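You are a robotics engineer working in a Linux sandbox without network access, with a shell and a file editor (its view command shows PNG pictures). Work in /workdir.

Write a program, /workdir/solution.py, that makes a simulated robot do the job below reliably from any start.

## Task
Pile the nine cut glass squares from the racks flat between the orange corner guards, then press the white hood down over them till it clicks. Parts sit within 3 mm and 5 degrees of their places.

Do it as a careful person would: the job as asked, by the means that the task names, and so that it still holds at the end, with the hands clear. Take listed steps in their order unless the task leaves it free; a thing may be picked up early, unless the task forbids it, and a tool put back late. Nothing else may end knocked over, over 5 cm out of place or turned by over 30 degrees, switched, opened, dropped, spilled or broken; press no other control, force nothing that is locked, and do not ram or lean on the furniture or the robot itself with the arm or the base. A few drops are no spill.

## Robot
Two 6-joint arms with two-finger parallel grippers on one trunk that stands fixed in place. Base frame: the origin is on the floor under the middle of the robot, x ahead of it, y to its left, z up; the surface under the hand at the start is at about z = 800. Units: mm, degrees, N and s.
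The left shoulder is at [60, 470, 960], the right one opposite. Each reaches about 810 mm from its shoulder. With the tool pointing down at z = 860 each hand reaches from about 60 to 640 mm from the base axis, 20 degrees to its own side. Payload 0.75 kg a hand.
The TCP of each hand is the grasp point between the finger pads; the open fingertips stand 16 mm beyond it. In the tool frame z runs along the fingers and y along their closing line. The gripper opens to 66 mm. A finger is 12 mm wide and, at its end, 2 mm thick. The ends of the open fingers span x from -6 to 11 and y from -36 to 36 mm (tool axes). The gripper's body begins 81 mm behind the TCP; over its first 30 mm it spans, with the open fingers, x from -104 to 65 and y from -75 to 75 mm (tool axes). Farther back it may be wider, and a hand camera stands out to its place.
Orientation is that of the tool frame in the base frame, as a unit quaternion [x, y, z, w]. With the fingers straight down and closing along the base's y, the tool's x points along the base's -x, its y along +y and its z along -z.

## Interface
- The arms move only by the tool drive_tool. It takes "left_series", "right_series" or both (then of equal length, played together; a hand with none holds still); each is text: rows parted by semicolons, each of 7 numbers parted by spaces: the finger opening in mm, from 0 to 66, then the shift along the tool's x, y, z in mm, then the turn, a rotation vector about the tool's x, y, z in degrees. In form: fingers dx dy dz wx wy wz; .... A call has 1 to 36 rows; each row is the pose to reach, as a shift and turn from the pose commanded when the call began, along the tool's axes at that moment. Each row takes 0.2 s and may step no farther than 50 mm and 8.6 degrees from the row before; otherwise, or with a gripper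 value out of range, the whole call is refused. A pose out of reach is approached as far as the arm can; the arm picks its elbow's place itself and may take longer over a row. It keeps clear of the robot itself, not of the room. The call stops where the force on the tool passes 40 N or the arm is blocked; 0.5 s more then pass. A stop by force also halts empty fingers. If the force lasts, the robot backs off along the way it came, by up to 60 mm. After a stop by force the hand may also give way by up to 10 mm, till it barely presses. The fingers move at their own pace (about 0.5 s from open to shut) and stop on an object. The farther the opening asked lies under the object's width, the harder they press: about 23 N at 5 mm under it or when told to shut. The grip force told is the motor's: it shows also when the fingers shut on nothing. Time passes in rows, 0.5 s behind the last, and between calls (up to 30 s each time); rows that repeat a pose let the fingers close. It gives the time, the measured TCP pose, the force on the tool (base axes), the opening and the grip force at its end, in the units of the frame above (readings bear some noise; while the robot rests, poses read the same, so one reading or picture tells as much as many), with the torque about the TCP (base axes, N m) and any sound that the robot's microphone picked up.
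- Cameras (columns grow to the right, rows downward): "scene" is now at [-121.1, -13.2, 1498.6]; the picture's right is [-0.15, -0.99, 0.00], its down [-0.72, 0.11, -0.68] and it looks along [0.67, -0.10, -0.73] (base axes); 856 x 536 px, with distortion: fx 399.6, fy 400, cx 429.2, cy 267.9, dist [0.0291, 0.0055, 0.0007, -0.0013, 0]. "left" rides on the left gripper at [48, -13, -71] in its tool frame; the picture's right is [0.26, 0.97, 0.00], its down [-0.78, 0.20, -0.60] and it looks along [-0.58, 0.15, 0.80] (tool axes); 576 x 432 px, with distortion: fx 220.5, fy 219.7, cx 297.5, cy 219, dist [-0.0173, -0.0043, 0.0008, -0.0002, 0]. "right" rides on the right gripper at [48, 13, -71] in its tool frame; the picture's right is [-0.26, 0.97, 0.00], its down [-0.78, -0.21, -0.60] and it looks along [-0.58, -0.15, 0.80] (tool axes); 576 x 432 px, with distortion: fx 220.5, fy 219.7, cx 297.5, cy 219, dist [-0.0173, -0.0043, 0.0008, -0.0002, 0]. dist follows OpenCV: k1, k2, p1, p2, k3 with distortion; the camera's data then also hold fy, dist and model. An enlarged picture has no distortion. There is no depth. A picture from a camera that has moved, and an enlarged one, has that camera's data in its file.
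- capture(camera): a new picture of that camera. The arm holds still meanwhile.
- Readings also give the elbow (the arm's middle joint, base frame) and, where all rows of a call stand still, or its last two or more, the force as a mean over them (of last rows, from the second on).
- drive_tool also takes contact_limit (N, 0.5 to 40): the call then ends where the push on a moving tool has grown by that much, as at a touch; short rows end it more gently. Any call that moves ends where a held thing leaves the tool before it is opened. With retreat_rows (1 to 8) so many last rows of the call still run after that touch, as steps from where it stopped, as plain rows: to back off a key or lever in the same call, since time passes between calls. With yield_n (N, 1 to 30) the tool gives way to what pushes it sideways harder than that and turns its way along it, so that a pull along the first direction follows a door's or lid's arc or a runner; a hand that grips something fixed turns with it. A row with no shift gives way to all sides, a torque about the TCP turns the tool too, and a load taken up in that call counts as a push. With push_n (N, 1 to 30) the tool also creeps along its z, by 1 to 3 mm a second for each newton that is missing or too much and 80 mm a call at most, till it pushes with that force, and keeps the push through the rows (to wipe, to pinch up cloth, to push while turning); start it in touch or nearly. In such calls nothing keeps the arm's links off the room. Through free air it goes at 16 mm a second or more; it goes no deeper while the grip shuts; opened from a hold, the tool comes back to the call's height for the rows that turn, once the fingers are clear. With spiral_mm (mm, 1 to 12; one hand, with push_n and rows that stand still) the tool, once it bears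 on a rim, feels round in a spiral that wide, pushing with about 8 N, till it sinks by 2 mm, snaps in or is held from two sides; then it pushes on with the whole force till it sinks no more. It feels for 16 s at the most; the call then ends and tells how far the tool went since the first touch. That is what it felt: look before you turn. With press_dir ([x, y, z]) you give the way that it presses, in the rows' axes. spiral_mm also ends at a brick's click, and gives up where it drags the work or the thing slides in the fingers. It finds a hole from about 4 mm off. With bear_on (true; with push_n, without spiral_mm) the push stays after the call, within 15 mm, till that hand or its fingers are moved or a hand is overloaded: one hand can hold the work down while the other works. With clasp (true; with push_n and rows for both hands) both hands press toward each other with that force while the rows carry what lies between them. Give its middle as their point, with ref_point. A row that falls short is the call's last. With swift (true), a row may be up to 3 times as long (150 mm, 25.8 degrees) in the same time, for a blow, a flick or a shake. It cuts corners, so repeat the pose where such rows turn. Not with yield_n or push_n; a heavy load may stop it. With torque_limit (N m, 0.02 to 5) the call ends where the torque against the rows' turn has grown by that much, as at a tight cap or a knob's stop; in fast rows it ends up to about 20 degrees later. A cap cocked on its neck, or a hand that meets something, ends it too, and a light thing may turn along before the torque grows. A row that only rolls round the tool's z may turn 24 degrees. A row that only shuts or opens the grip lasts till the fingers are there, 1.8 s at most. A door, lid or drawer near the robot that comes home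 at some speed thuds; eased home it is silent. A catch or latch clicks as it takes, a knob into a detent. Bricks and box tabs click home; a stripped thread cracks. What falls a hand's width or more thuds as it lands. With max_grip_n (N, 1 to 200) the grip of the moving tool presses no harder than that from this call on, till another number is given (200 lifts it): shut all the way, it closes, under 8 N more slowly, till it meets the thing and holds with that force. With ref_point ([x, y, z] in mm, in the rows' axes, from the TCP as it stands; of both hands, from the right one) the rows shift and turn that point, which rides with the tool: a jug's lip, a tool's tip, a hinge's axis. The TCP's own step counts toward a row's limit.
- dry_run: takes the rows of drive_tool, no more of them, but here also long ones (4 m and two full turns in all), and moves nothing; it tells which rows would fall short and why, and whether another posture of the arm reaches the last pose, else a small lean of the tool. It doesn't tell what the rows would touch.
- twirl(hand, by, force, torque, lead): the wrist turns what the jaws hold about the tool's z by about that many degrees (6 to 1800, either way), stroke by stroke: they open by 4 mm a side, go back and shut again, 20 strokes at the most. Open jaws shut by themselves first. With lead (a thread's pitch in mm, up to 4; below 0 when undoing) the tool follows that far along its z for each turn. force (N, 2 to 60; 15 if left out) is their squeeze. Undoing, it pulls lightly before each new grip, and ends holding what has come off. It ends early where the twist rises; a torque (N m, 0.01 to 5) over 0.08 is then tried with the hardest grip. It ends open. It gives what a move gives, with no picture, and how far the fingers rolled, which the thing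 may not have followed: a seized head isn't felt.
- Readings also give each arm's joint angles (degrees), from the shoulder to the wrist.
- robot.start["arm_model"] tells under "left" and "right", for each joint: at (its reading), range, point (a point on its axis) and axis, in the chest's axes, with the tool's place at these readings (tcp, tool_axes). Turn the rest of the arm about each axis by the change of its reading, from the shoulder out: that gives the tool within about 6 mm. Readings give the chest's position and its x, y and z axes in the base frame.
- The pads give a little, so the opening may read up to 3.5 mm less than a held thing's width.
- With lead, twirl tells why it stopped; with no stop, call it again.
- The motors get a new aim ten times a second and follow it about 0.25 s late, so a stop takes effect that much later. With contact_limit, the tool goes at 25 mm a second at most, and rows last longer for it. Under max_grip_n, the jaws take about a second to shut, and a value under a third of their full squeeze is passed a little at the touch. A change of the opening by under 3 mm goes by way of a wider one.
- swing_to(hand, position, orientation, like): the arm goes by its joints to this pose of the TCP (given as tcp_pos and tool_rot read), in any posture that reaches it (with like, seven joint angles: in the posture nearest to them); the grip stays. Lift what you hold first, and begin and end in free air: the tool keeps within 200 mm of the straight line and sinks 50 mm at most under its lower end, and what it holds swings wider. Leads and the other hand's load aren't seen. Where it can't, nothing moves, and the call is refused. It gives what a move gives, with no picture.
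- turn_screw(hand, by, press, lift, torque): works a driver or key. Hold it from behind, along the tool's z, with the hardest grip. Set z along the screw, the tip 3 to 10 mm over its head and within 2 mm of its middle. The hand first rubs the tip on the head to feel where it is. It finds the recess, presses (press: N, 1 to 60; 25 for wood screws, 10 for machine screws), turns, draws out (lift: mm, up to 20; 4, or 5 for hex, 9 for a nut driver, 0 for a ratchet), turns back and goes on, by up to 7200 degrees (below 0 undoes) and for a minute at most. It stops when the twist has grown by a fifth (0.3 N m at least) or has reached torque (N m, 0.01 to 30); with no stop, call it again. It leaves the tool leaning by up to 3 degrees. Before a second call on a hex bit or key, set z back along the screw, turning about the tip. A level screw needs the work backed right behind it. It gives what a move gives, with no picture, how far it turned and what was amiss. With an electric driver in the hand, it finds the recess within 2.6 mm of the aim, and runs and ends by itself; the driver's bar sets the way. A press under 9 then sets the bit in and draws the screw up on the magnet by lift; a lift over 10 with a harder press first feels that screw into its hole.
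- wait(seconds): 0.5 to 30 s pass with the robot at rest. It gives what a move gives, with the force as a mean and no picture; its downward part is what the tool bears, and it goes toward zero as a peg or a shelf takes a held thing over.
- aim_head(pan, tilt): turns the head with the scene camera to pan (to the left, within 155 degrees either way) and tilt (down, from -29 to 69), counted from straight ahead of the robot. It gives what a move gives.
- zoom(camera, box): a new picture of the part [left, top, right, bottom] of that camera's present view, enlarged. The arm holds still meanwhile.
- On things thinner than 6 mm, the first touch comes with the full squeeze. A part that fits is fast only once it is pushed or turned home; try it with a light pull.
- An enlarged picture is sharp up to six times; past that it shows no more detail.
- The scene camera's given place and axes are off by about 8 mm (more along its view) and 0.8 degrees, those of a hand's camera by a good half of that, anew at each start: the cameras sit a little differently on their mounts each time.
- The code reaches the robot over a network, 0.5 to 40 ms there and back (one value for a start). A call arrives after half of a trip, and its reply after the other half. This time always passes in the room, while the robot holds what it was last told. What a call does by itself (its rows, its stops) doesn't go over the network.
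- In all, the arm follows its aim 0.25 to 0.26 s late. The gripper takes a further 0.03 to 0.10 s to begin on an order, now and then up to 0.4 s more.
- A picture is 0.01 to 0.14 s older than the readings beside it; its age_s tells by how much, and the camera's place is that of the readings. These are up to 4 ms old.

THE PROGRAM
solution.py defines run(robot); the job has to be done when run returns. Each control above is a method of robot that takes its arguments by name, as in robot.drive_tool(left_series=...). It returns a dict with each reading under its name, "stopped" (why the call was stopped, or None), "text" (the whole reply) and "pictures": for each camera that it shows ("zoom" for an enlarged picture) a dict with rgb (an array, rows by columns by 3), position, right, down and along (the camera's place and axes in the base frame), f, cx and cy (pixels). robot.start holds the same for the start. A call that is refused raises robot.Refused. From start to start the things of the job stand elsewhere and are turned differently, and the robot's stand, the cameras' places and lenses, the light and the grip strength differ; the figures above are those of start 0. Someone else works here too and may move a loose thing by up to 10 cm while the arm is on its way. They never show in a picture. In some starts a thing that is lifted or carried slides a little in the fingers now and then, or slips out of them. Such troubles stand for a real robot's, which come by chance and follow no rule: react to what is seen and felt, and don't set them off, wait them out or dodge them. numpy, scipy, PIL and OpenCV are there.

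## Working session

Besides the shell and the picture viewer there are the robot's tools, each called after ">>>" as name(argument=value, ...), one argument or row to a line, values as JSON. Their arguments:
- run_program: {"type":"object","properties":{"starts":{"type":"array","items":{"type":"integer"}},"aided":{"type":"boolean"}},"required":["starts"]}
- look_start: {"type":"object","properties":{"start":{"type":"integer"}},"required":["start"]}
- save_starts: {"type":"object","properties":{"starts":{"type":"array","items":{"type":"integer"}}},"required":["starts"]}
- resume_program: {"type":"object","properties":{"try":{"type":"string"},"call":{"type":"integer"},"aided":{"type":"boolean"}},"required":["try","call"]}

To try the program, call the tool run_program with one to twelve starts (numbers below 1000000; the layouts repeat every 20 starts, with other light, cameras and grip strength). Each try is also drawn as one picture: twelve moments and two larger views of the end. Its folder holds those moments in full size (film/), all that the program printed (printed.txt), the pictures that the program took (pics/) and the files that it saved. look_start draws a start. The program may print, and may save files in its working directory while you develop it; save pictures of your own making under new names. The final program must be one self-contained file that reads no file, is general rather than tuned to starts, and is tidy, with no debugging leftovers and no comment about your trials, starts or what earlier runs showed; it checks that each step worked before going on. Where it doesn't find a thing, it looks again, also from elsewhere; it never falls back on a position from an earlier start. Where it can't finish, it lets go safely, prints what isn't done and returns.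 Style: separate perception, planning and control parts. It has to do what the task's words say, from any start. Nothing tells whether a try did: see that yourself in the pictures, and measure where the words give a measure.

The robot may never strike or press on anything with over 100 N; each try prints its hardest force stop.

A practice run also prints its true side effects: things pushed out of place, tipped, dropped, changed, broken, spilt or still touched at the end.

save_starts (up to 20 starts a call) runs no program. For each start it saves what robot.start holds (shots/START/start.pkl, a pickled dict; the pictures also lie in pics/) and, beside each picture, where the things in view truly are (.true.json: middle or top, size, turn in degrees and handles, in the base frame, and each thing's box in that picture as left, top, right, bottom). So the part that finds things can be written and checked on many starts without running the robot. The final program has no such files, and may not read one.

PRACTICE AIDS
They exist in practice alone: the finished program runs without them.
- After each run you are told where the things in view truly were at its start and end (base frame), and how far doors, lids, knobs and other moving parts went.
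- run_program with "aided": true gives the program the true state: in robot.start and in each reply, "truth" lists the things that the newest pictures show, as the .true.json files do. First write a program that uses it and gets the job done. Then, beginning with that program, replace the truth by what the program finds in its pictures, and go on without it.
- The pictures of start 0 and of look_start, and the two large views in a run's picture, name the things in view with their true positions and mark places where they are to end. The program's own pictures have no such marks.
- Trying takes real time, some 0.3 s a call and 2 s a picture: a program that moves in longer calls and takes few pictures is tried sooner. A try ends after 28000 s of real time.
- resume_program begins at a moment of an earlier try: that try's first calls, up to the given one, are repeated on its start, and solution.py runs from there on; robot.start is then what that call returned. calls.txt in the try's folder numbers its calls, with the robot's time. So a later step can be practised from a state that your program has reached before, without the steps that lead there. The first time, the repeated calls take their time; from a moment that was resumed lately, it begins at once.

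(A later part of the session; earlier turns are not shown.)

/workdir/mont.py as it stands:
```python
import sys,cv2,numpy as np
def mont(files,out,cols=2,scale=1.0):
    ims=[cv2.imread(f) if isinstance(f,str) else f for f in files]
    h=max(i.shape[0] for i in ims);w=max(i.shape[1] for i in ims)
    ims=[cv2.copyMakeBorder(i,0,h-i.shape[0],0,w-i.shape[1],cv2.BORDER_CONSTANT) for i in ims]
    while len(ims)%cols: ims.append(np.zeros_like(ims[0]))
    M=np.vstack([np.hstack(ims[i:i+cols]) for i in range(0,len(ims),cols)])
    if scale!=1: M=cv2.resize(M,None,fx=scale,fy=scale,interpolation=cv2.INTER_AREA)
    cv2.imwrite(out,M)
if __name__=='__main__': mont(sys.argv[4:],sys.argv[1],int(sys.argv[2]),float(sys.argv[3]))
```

View /workdir/pics/m.png

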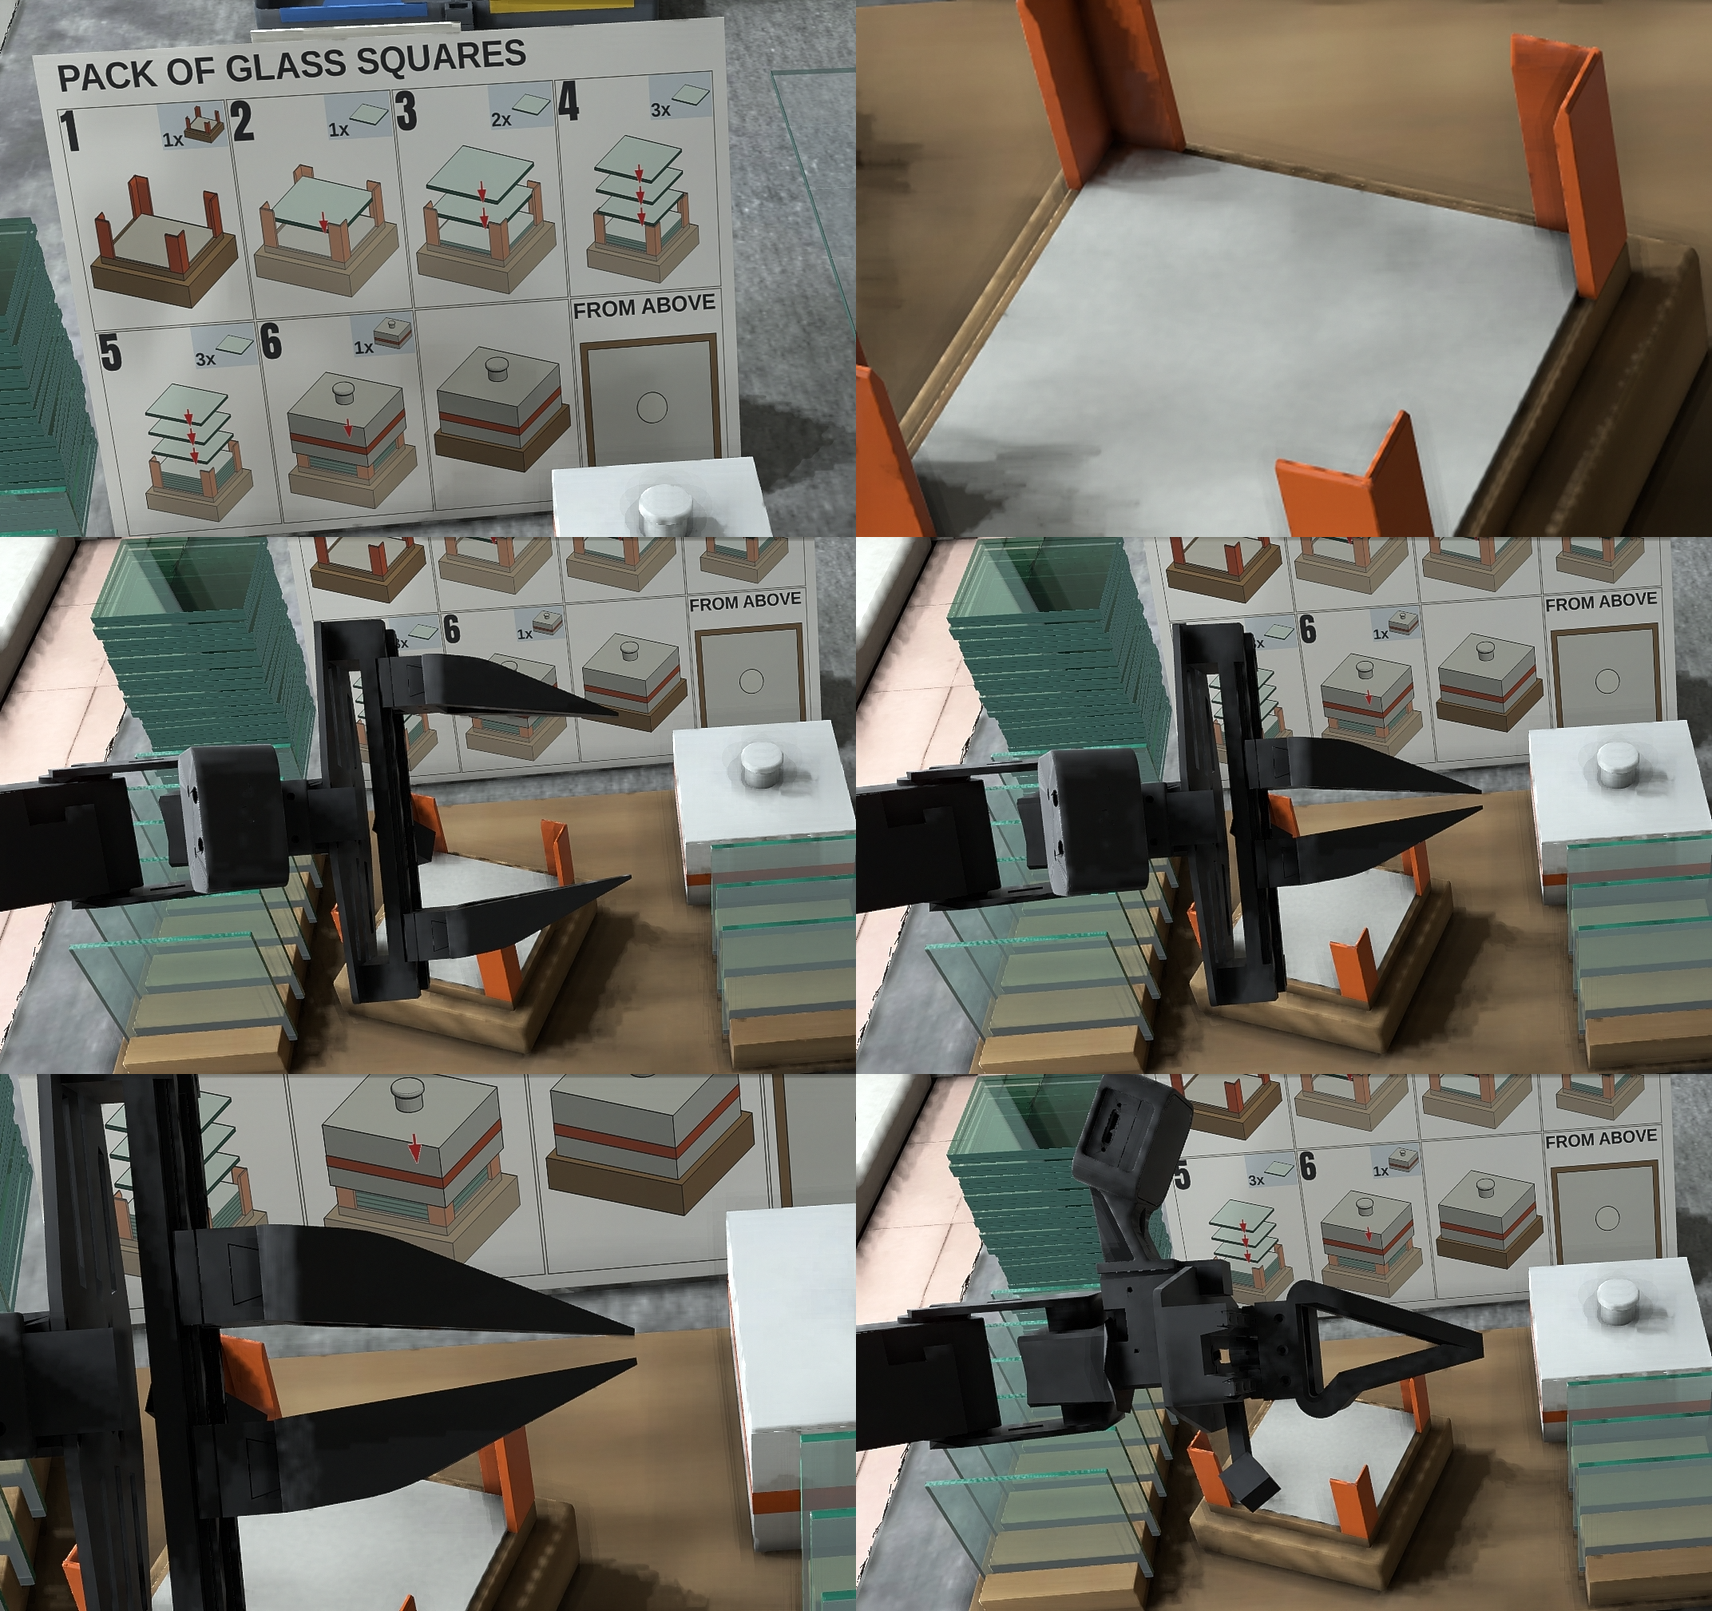

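View /workdir/pics/m2.png

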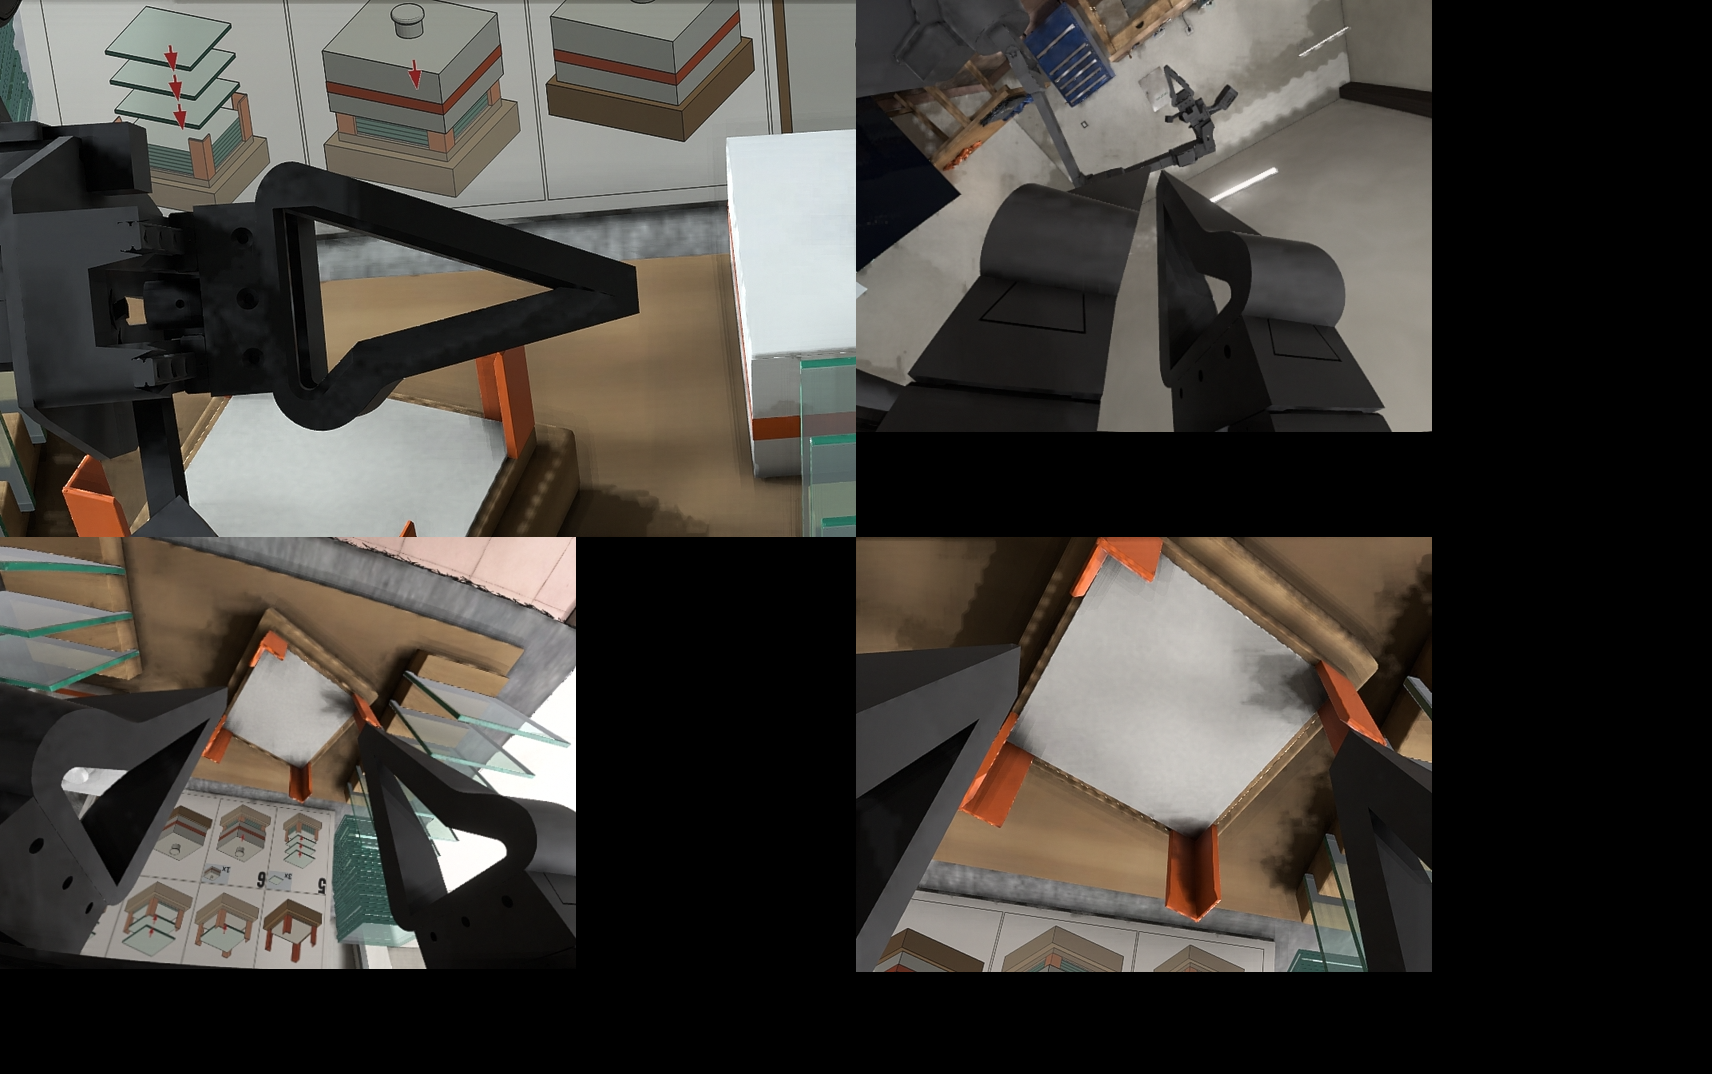

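```bash
cd /workdir; cat > crop.py <<'E'
import sys,cv2,numpy as np
def crop(f,x0,y0,x1,y1,s,step=10,gamma=1.0):
    im=cv2.imread(f) if isinstance(f,str) else f
    c=cv2.resize(im[y0:y1,x0:x1],None,fx=s,fy=s,interpolation=cv2.INTER_CUBIC)
    if gamma!=1: c=(255*(c/255.)**gamma).astype(np.uint8)
    for x in range((x0//step+1)*step,x1,step):
        X=int((x-x0+.5)*s); cv2.line(c,(X,0),(X,6),(0,255,255),1)
        if x%(2*step)==0: cv2.putText(c,str(x),(X-12,18),0,.4,(0,255,255))
    for y in range((y0//step+1)*step,y1,step):
        Y=int((y-y0+.5)*s); cv2.line(c,(0,Y),(6,Y),(0,255,255),1)
        if y%(2*step)==0: cv2.putText(c,str(y),(8,Y+4),0,.4,(0,255,255))
    return c
if __name__=='__main__':
    a=sys.argv; cv2.imwrite('/workdir/pics/c.png',crop(a[1],*map(int,a[2:6]),float(a[6])))
E
cat > fit0.py <<'E'
import numpy as np,json
from scipy.optimize import least_squares
from scipy.spatial.transform import Rotation as Rot
c=json.load(open('runs/003_start1/pics/004_zoom.json'))
def P(X,x):
    X=Rot.from_rotvec(x[:3]).apply(X)+x[3:6]
    return np.c_[c['cx']+c['f']*X[:,0]/X[:,2],c['cy']+c['f']*X[:,1]/X[:,2]]
def model(g):
    a,L,hb,hp=g; T=98
    pts=[((-a,-a,T),(462,348)),((-a,-a+L,T),(412,337)),((-a+L,-a,T),(483,309)),((-a,-a,hb),(485,452)),((-a,-a+L,hb),(434,441)),((-a+L,-a,hb),(503,414)),
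    ((-a,-a,hp),(487,467)),((-a,a,T),(137,278)),((-a,a-L,T),(186,288)),((-a+L,a,T),(165,240)),((-a,a,hb),(175,381)),((-a,a-L,hb),(222,390)),
    ((a,a,T),(291,51)),((a,a-L,T),(335,59)),((a-L,a,T),(268,82)),((a,-a,T),(589,109)),((a,-a+L,T),(541,100)),((a-L,-a,T),(569,141)),((a,-a,hb),(604,213)),((a-L,-a,hb),(587,247)),
    ((-71,71,hp),(140,416)),((71,-71,hp),(644,220)),((71,-71,0),(649,276)),((-71,71,0),(160,470))]
    return np.array([p for p,q in pts],float),np.array([q for p,q in pts],float)
R0=np.array([c['right'],c['down'],c['along']]); Rb=Rot.from_euler('z',-21,degrees=True).as_matrix()
x0=np.r_[Rot.from_matrix(R0@Rb).as_rotvec(),R0@(np.array([456,107,809])-c['position']),59,22,40,30]
def res(x):
    X,U=model(x[6:]); return (P(X,x)-U).ravel()
r=least_squares(res,x0); print(r.x-x0,r.x[6:],np.round(r.fun.reshape(-1,2),1))
E
python3 fit0.py; python3 -c "
from crop import *
from mont import mont
mont([crop('runs/004_start1/pics/005_zoom.png',630,10,790,150,5),crop('runs/004_start1/pics/020_zoom.png',260,270,420,410,5),crop('runs/004_start1/pics/005_zoom.png',140,80,360,220,3.6),crop('runs/004_start1/pics/005_zoom.png',400,390,560,530,5)],'pics/m.png')"
```

```text
[-5.79232693e-03  1.95762786e-02  9.89409203e-03 -1.31756362e+01
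  5.06278782e+00 -2.91925817e-01  7.28899943e-01 -3.78571243e+00
  2.39528194e+00  2.04807158e+00] [59.72889994 18.21428757 42.39528194 32.04807158] [[-0.3  0.1]
 [-0.9  0. ]
 [-0.3 -0.3]
 [-0.9 -1.1]
 [ 2.  -1. ]
 [ 0.7 -2. ]
 [ 1.   1.9]
 [ 0.4 -0.9]
 [-0.3 -0.3]
 [-2.4 -0.2]
 [ 0.5 -0.2]
 [-0.5  1.3]
 [-0.7 -0.3]
 [-0.1  0.5]
 [ 0.8  0.6]
 [-0.2  0.6]
 [ 1.3  0.4]
 [ 1.9  2.1]
 [-0.7  1.7]
 [-0.5  1. ]
 [-0.8 -0.2]
 [-0.9 -1.5]
 [ 0.7 -2.2]
 [ 0.4 -0.1]]
```

View /workdir/pics/m.png

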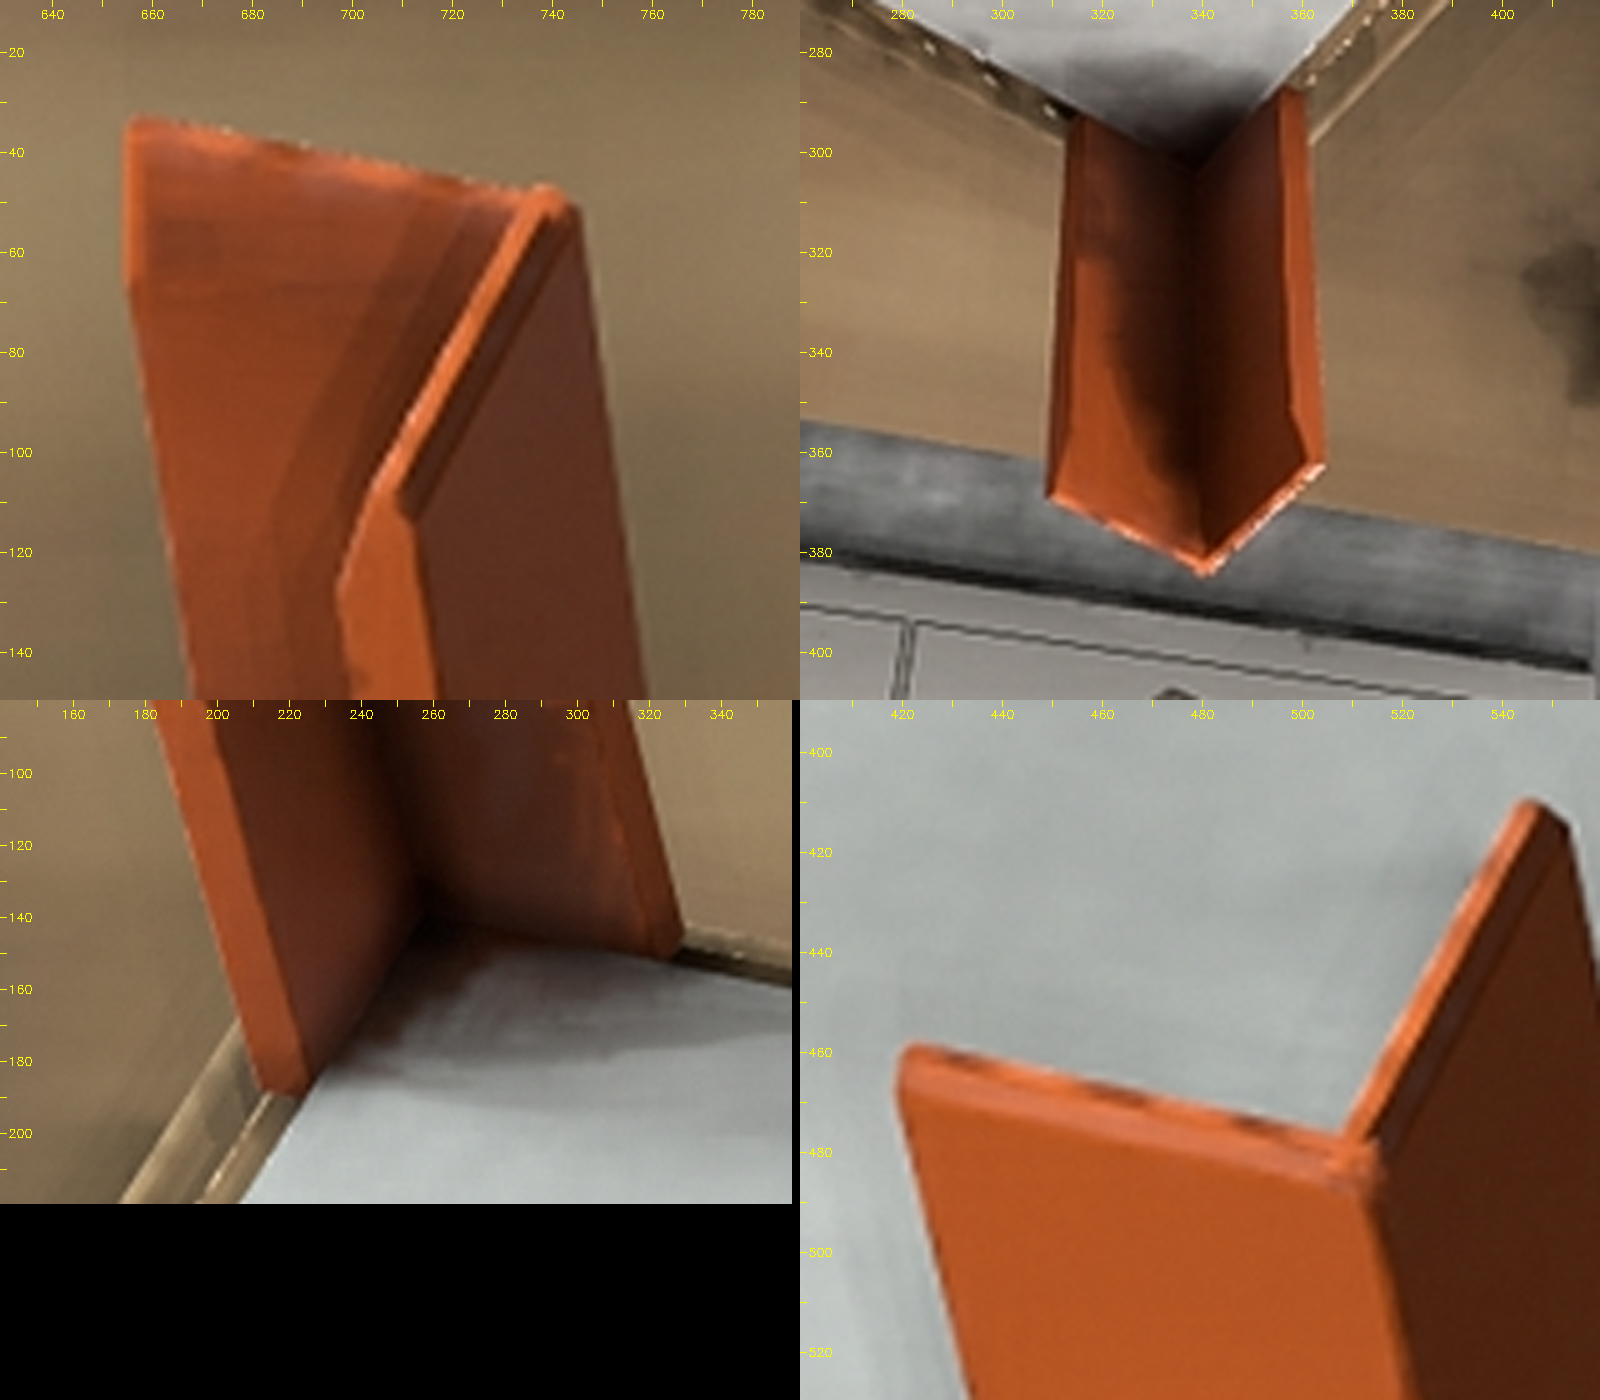

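```bash
cd /workdir; python3 -c "
import pickle,numpy as np,cv2
from mont import mont
ims=[]
for s in range(12):
    d=pickle.load(open(f'shots/{s}/start.pkl','rb'))
    im=np.ascontiguousarray(d['pictures']['left']['rgb'][:,:,::-1]); print(d['pictures']['left']['f'],d['pictures']['left']['cx'],d['pictures']['left']['dist'],d['pictures']['right']['f'],d['left_opening'])
    for p in [(227,152),(366,190)]: cv2.circle(im,p,3,(0,0,255),1)
    ims.append(im)
mont(ims,'pics/m.png',4,0.8)
"
```

```text
220.5 297.5 [-0.0173 -0.0043  0.0008 -0.0002  0.    ] 220.5 66.1
220.5 297.5 [-0.0173 -0.0043  0.0008 -0.0002  0.    ] 220.5 65.7
220.5 297.5 [-0.0173 -0.0043  0.0008 -0.0002  0.    ] 220.5 66.1
220.5 297.5 [-0.0173 -0.0043  0.0008 -0.0002  0.    ] 220.5 66.2
220.5 297.5 [-0.0173 -0.0043  0.0008 -0.0002  0.    ] 220.5 65.7
220.5 297.5 [-0.0173 -0.0043  0.0008 -0.0002  0.    ] 220.5 65.8
220.5 297.5 [-0.0173 -0.0043  0.0008 -0.0002  0.    ] 220.5 66.0
220.5 297.5 [-0.0173 -0.0043  0.0008 -0.0002  0.    ] 220.5 65.8
220.5 297.5 [-0.0173 -0.0043  0.0008 -0.0002  0.    ] 220.5 66.0
220.5 297.5 [-0.0173 -0.0043  0.0008 -0.0002  0.    ] 220.5 66.0
220.5 297.5 [-0.0173 -0.0043  0.0008 -0.0002  0.    ] 220.5 65.8
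220.5 297.5 [-0.0173 -0.0043  0.0008 -0.0002  0.    ] 220.5 66.0
```

View /workdir/pics/m.png

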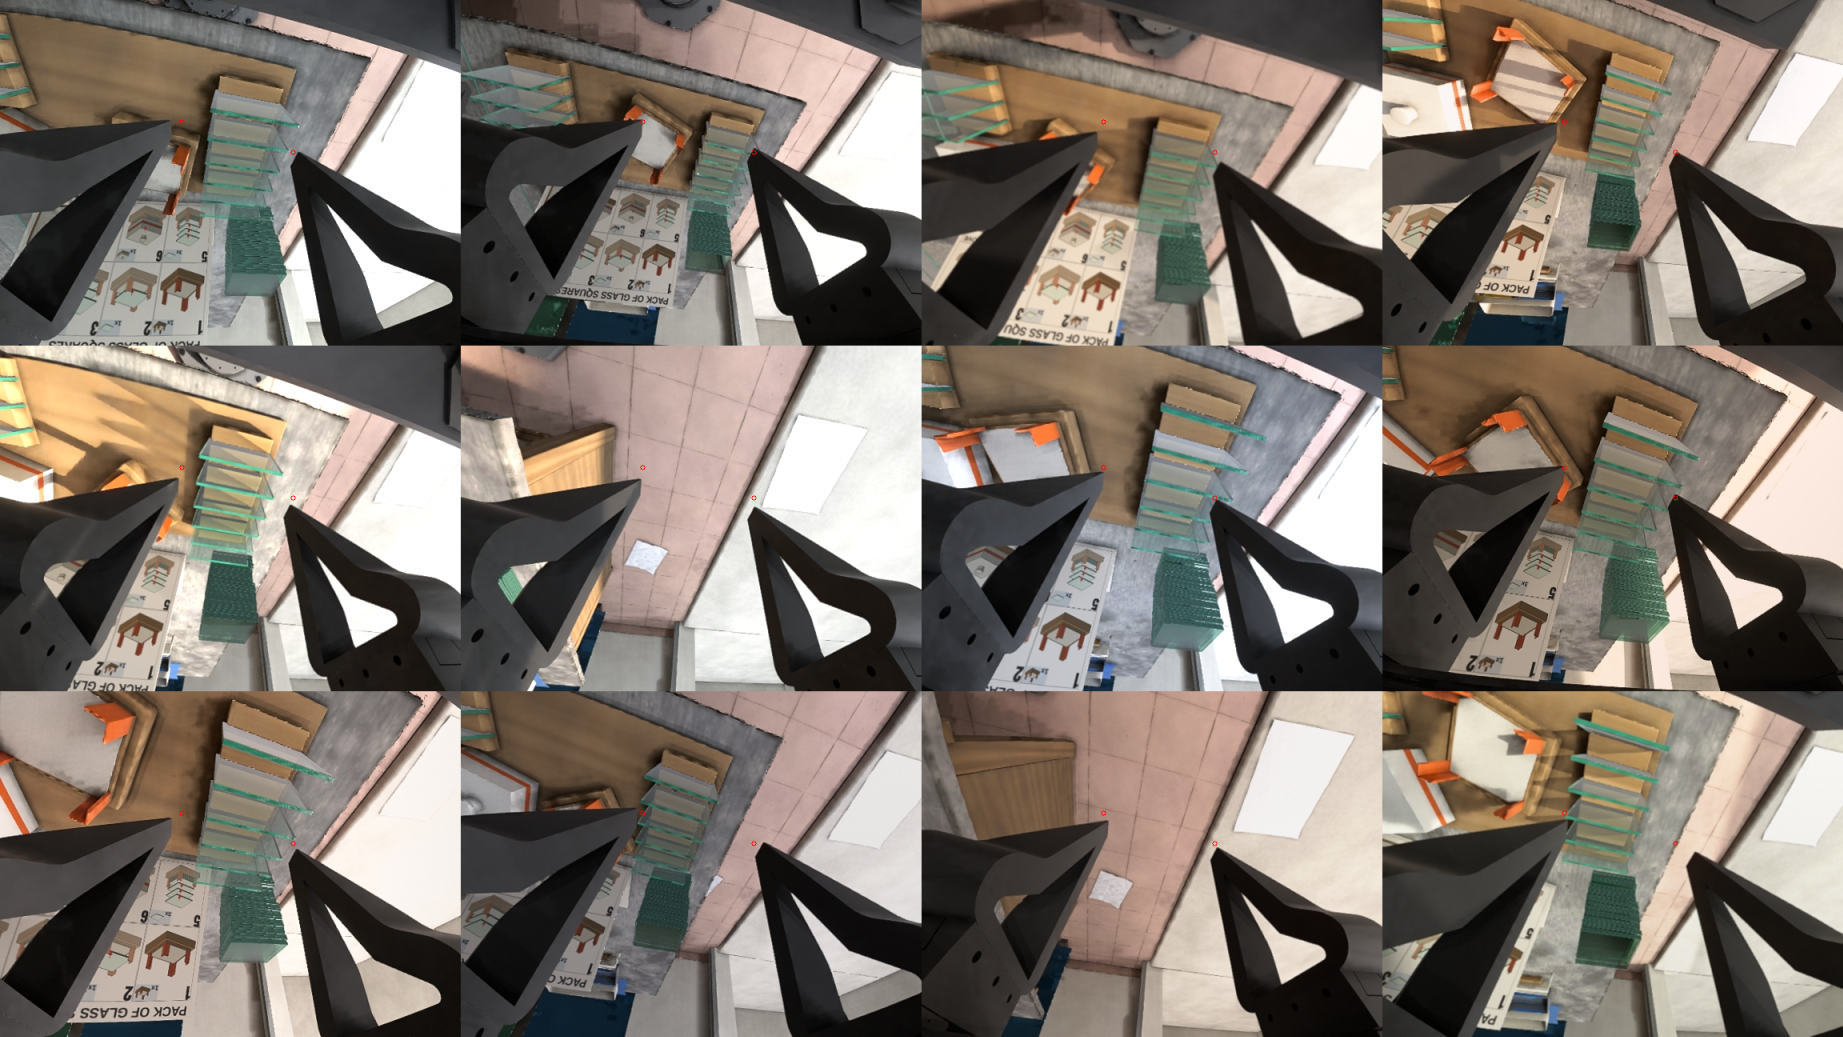

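```bash
mkdir -p /workdir/dev; cd /workdir/dev; cat > lib0.py <<'E'
import numpy as np, pickle, json, glob
from scipy.spatial.transform import Rotation as Rot
np.set_printoptions(precision=2,suppress=True,linewidth=160)
def pose(R=None,p=(0,0,0)):
    T=np.eye(4)
    if R is not None: T[:3,:3]=R
    T[:3,3]=p; return T
def inv(T): return pose(T[:3,:3].T,-T[:3,:3].T@T[:3,3])
def rx(a): return Rot.from_euler('x',a,degrees=True).as_matrix()
def ry(a): return Rot.from_euler('y',a,degrees=True).as_matrix()
def rz(a): return Rot.from_euler('z',a,degrees=True).as_matrix()
def vec(T): return np.r_[T[:3,3],Rot.from_matrix(T[:3,:3]).as_rotvec(degrees=True)]
def unvec(v): return pose(Rot.from_rotvec(v[3:],degrees=True).as_matrix(),v[:3])
def frame(z,y):
    z=np.array(z,float);z/=np.linalg.norm(z);y=np.array(y,float);y-=z*(y@z);y/=np.linalg.norm(y)
    return np.c_[np.cross(y,z),y,z]
def diff(A,B):
    return np.r_[A[:3,3]-B[:3,3],Rot.from_matrix(A[:3,:3]@B[:3,:3].T).as_rotvec(degrees=True)]
def proj(p,X):
    d=np.array(X)-p['position']; x,y,z=d@p['right'],d@p['down'],d@p['along']
    return p['cx']+p['f']*x/z,p['cy']+p['f']*y/z
class Arm:
    def __init__(s,robot,h):
        s.r=robot;s.h=h;s.last=robot.start;s.cmd=s.meas();s.open=66
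    def meas(s): return pose(Rot.from_quat(s.last[s.h+'_tool_rot']).as_matrix(),s.last[s.h+'_tcp_pos'])
    def show(s,tag=''):
        r=s.last;h=s.h
        print(tag,'t',r['time'],'stop',r['stopped'],'p',s.meas()[:3,3],'err',diff(s.meas(),s.cmd),'F',r[h+'_contact_force'],'o',r[h+'_opening'],r[h+'_finger_force'],'q',r[h+'_joint angles'],{k:v for k,v in r.items() if 'sound' in k or 'heard' in k})
    def swing(s,T,like=None):
        k={} if like is None else dict(like=list(like))
        s.last=s.r.swing_to(hand=s.h,position=T[:3,3].tolist(),orientation=Rot.from_matrix(T[:3,:3]).as_quat().tolist(),**k); s.cmd=T.copy(); return s.last
    def rows(s,Ts,opens=None,**k):
        if opens is None: opens=[s.open]*len(Ts)
        txt=';'.join(' '.join('%.3f'%x for x in np.r_[o,vec(inv(s.cmd)@T)]) for T,o in zip(Ts,opens))
        s.last=s.r.drive_tool(**{s.h+'_series':txt},**k); s.cmd=Ts[-1].copy(); s.open=opens[-1]
        return s.last
    def go(s,T,step=20,turn=5,hold=0,**k):
        d=diff(T,s.cmd); n=max(1,int(np.ceil(max(np.linalg.norm(d[:3])/step,np.linalg.norm(d[3:])/turn))))
        Ts=[pose(Rot.from_rotvec(d[3:]*i/n,degrees=True).as_matrix()@s.cmd[:3,:3],s.cmd[:3,3]+d[:3]*i/n) for i in range(1,n+1)]+[T]*hold
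        for i in range(0,len(Ts),36): s.rows(Ts[i:i+36],**k)
        return s.last
    def by(s,d,**k): return s.go(pose(s.cmd[:3,:3],s.cmd[:3,3]+d),**k)
    def grip(s,o,**k): return s.rows([s.cmd],[o],**k)
E
cd ..; cat > solution.py <<'E'
import sys; sys.path.insert(0,'/workdir/dev')
from lib0 import *
def run(robot):
    L,R=Arm(robot,'left'),Arm(robot,'right')
    R.swing(pose(frame([0,0,-1],[0,1,0]),[300,-520,1150]))
    L.swing(pose(frame([0,0,-1],[1,0,0]),[391,279,1000])); L.show('swing')
    for i in range(3): L.last=robot.wait(seconds=1); L.show('wait')
    for ax in range(3):
        for sg in (1,-1):
            for i in range(8):
                d=np.zeros(3); d[ax]=sg*1.5
                L.by(d); print(ax,sg,L.cmd[:3,3],diff(L.meas(),L.cmd),L.last['left_contact_force'],L.last['left_moment'])
    for ax in range(3):
        for sg in (1,-1):
            for i in range(5):
                d=np.zeros(3); d[ax]=sg*.6
                L.go(pose(Rot.from_rotvec(d,degrees=True).as_matrix()@L.cmd[:3,:3],L.cmd[:3,3])); print('rot',ax,sg,diff(L.meas(),L.cmd),L.last['left_contact_force'],L.last['left_moment'])
    robot.capture(camera='left')
    L.grip(24); L.show()
    L.by([0,0,-40]); L.show()
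    robot.capture(camera='left')
    p=robot.capture(camera='scene')['pictures']['scene']
    u,v=proj(p,[391,279,940]); robot.zoom(camera='scene',box=[u-72,v-45,u+72,v+45])
E
```

```text
(no output)
```

>>> run_program(
  starts=[1],
)

```text
start 1: the program ran to its end; ended at 70 s after 89 calls; force stops 0; side effects: none; picture: runs/005_start1/film.png
truly, at the start (base frame, mm): square packing base middle [456.0, 107.0, 858.0], turned 159.0 degrees; cut glass square middle [391.0, 279.0, 871.0], turned -90.0 degrees; cut glass square middle [427.0, 279.0, 871.0], turned -90.0 degrees; cut glass square middle [463.0, 279.0, 871.0], turned -90.0 degrees; cut glass square middle [499.0, 279.0, 871.0], turned -90.0 degrees; cut glass square middle [535.0, 279.0, 871.0], turned -90.0 degrees; cut glass square middle [571.0, 279.0, 871.0], turned -90.0 degrees; cut glass square middle [366.0, -122.0, 871.0], turned -90.0 degrees; cut glass square middle [402.0, -121.0, 871.0], turned -90.0 degrees; cut glass square middle [438.0, -121.0, 871.0], turned -90.0 degrees; white packing hood middle [557.0, -116.0, 855.0], turned -90.0 degrees; packing board middle [481.0, 79.0, 818.0], turned -90.0 degrees; first square of the single glass strip middle [352.0, -347.0, 802.0], turned -91.0 degrees; second square of the single glass strip middle [461.0, -349.0, 802.0], turned -91.0 degrees; third square of the single glass strip middle [570.0, -351.0, 802.0], turned -91.0 degrees; leaflet middle [758.0, 28.0, 933.0], turned -88.0 degrees
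truly, at the end (base frame, mm): square packing base middle [456.0, 107.0, 858.0], turned 159.0 degrees; cut glass square middle [391.0, 279.0, 871.0], turned -90.0 degrees; cut glass square middle [427.0, 279.0, 871.0], turned -90.0 degrees; cut glass square middle [463.0, 279.0, 871.0], turned -90.0 degrees; cut glass square middle [499.0, 279.0, 871.0], turned -90.0 degrees; cut glass square middle [535.0, 279.0, 871.0], turned -90.0 degrees; cut glass square middle [571.0, 279.0, 871.0], turned -90.0 degrees; cut glass square middle [366.0, -122.0, 871.0], turned -90.0 degrees; cut glass square middle [402.0, -121.0, 871.0], turned -90.0 degrees; cut glass square middle [438.0, -121.0, 871.0], turned -90.0 degrees; white packing hood middle [557.0, -116.0, 855.0], turned -90.0 degrees; packing board middle [481.0, 79.0, 818.0], turned -90.0 degrees; stacked glass square middle [722.0, 315.0, 938.0], turned -89.0 degrees; stacked glass square middle [722.0, 315.0, 923.0], turned -89.0 degrees; stacked glass square middle [724.0, 314.0, 953.0], turned -89.0 degrees; stacked glass square middle [723.0, 316.0, 933.0], turned -89.0 degrees
rot 0 -1 [-2.6   1.1  -5.2   0.52  0.81 -0.06] [-5.3, 1.7, -1.1] [0.05, 0.01, 0.02]
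rot 0 -1 [-1.6   0.4  -5.3   0.63  0.65 -0.15] [-0.4, -0.7, 1.1] [0.12, 0.12, 0.03]
rot 0 -1 [-0.1   0.1  -5.4   0.74  0.49  0.01] [1.7, -2.1, 2.1] [0.12, 0.09, 0.02]
rot 0 -1 [-0.2   0.   -5.5   0.86  0.81 -0.16] [0.6, -0.8, 0.7] [0.06, 0.04, 0.0]
rot 0 -1 [ 0.4  -0.5  -7.3   0.81  0.81 -0.16] [4.4, -2.6, 1.4] [0.1, 0.11, -0.02]
rot 1 1 [-0.5   0.4  -7.6   0.81  0.53 -0.17] [-0.6, -0.2, -1.0] [-0.04, -0.17, 0.04]
rot 1 1 [-2.3   1.2  -7.2   0.32  0.91 -0.33] [-3.4, 1.6, -1.8] [-0.03, -0.18, 0.04]
rot 1 1 [-3.4   1.5  -6.6   0.49  0.63 -0.09] [-6.1, 4.0, -3.4] [-0.02, -0.17, -0.04]
rot 1 1 [-3.7   1.   -5.3   0.48  0.68 -0.17] [-7.7, 3.6, -2.7] [-0.01, -0.1, 0.02]
rot 1 1 [-2.9   0.9  -5.2   0.48  0.73 -0.17] [-7.4, 4.4, -2.9] [0.0, -0.14, -0.01]
rot 1 -1 [-1.    0.1  -5.3   0.32  0.84 -0.09] [1.3, -0.6, 1.1] [0.04, 0.16, 0.01]
rot 1 -1 [ 0.3   0.5  -6.1   0.49  0.96 -0.09] [4.0, -2.5, 2.9] [0.01, 0.19, -0.03]
rot 1 -1 [ 0.8   0.3  -7.6   0.4   1.31 -0.09] [5.9, -2.7, 2.3] [0.01, 0.15, -0.02]
rot 1 -1 [  0.6   -0.2  -10.4    0.89   1.43  -0.09] [6.9, -2.7, 2.4] [0.03, 0.13, 0.0]
rot 1 -1 [  1.    -0.5  -12.1    0.73   1.7   -0.16] [6.5, -5.0, 1.4] [0.09, 0.09, 0.02]
rot 2 1 [  1.1    0.   -13.3    0.96   1.63  -0.11] [7.9, -4.0, 1.5] [0.03, 0.17, -0.03]
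rot 2 1 [  0.6   -0.3  -13.2    1.04   1.71  -0.55] [2.1, -0.9, -1.4] [-0.06, -0.16, 0.0]
rot 2 1 [  0.9    0.4  -13.1    1.11   1.64  -0.02] [5.8, -2.1, 0.3] [-0.05, 0.03, 0.01]
rot 2 1 [  0.2    0.3  -12.8    1.02   1.72  -0.46] [2.5, -1.5, -2.1] [-0.03, -0.13, -0.08]
rot 2 1 [  0.7    0.   -12.9    0.93   1.48  -0.08] [6.4, -3.3, 1.8] [0.06, 0.05, -0.02]
rot 2 -1 [  0.4   -0.4  -12.9    0.78   1.64   0.03] [2.1, -1.6, -0.9] [-0.02, -0.13, 0.03]
rot 2 -1 [  0.6    0.4  -12.6    1.03   1.56   0.47] [3.6, -1.6, -0.6] [-0.01, -0.09, -0.03]
rot 2 -1 [  0.4   -0.1  -12.6    0.96   1.63   0.42] [7.3, -4.4, 0.4] [0.11, 0.12, -0.02]
rot 2 -1 [  0.2   -0.3  -12.7    0.88   1.54  -0.11] [3.7, -2.3, 0.3] [0.05, -0.02, -0.01]
rot 2 -1 [  0.     0.1  -12.6    1.05   1.7    0.32] [2.7, -1.3, -1.3] [-0.14, -0.09, 0.02]
 t 68.4 stop None p [391.3 279.  986.9] err [  0.3    0.   -13.1    0.81   1.46  -0.16] F [5.4, -3.4, -0.1] o 23.5 0.1 q [30.0, 7.0, 0.0, 95.3, 0.0, 79.5, -60.1] {}
 t 69.4 stop None p [390.1 280.  960.6] err [-0.9   1.    0.6   0.08  0.24 -0.  ] F [1.2, 0.0, 3.1] o 23.5 0.0 q [29.9, 6.9, 0.0, 100.6, -0.1, 72.7, -60.1] {}
```

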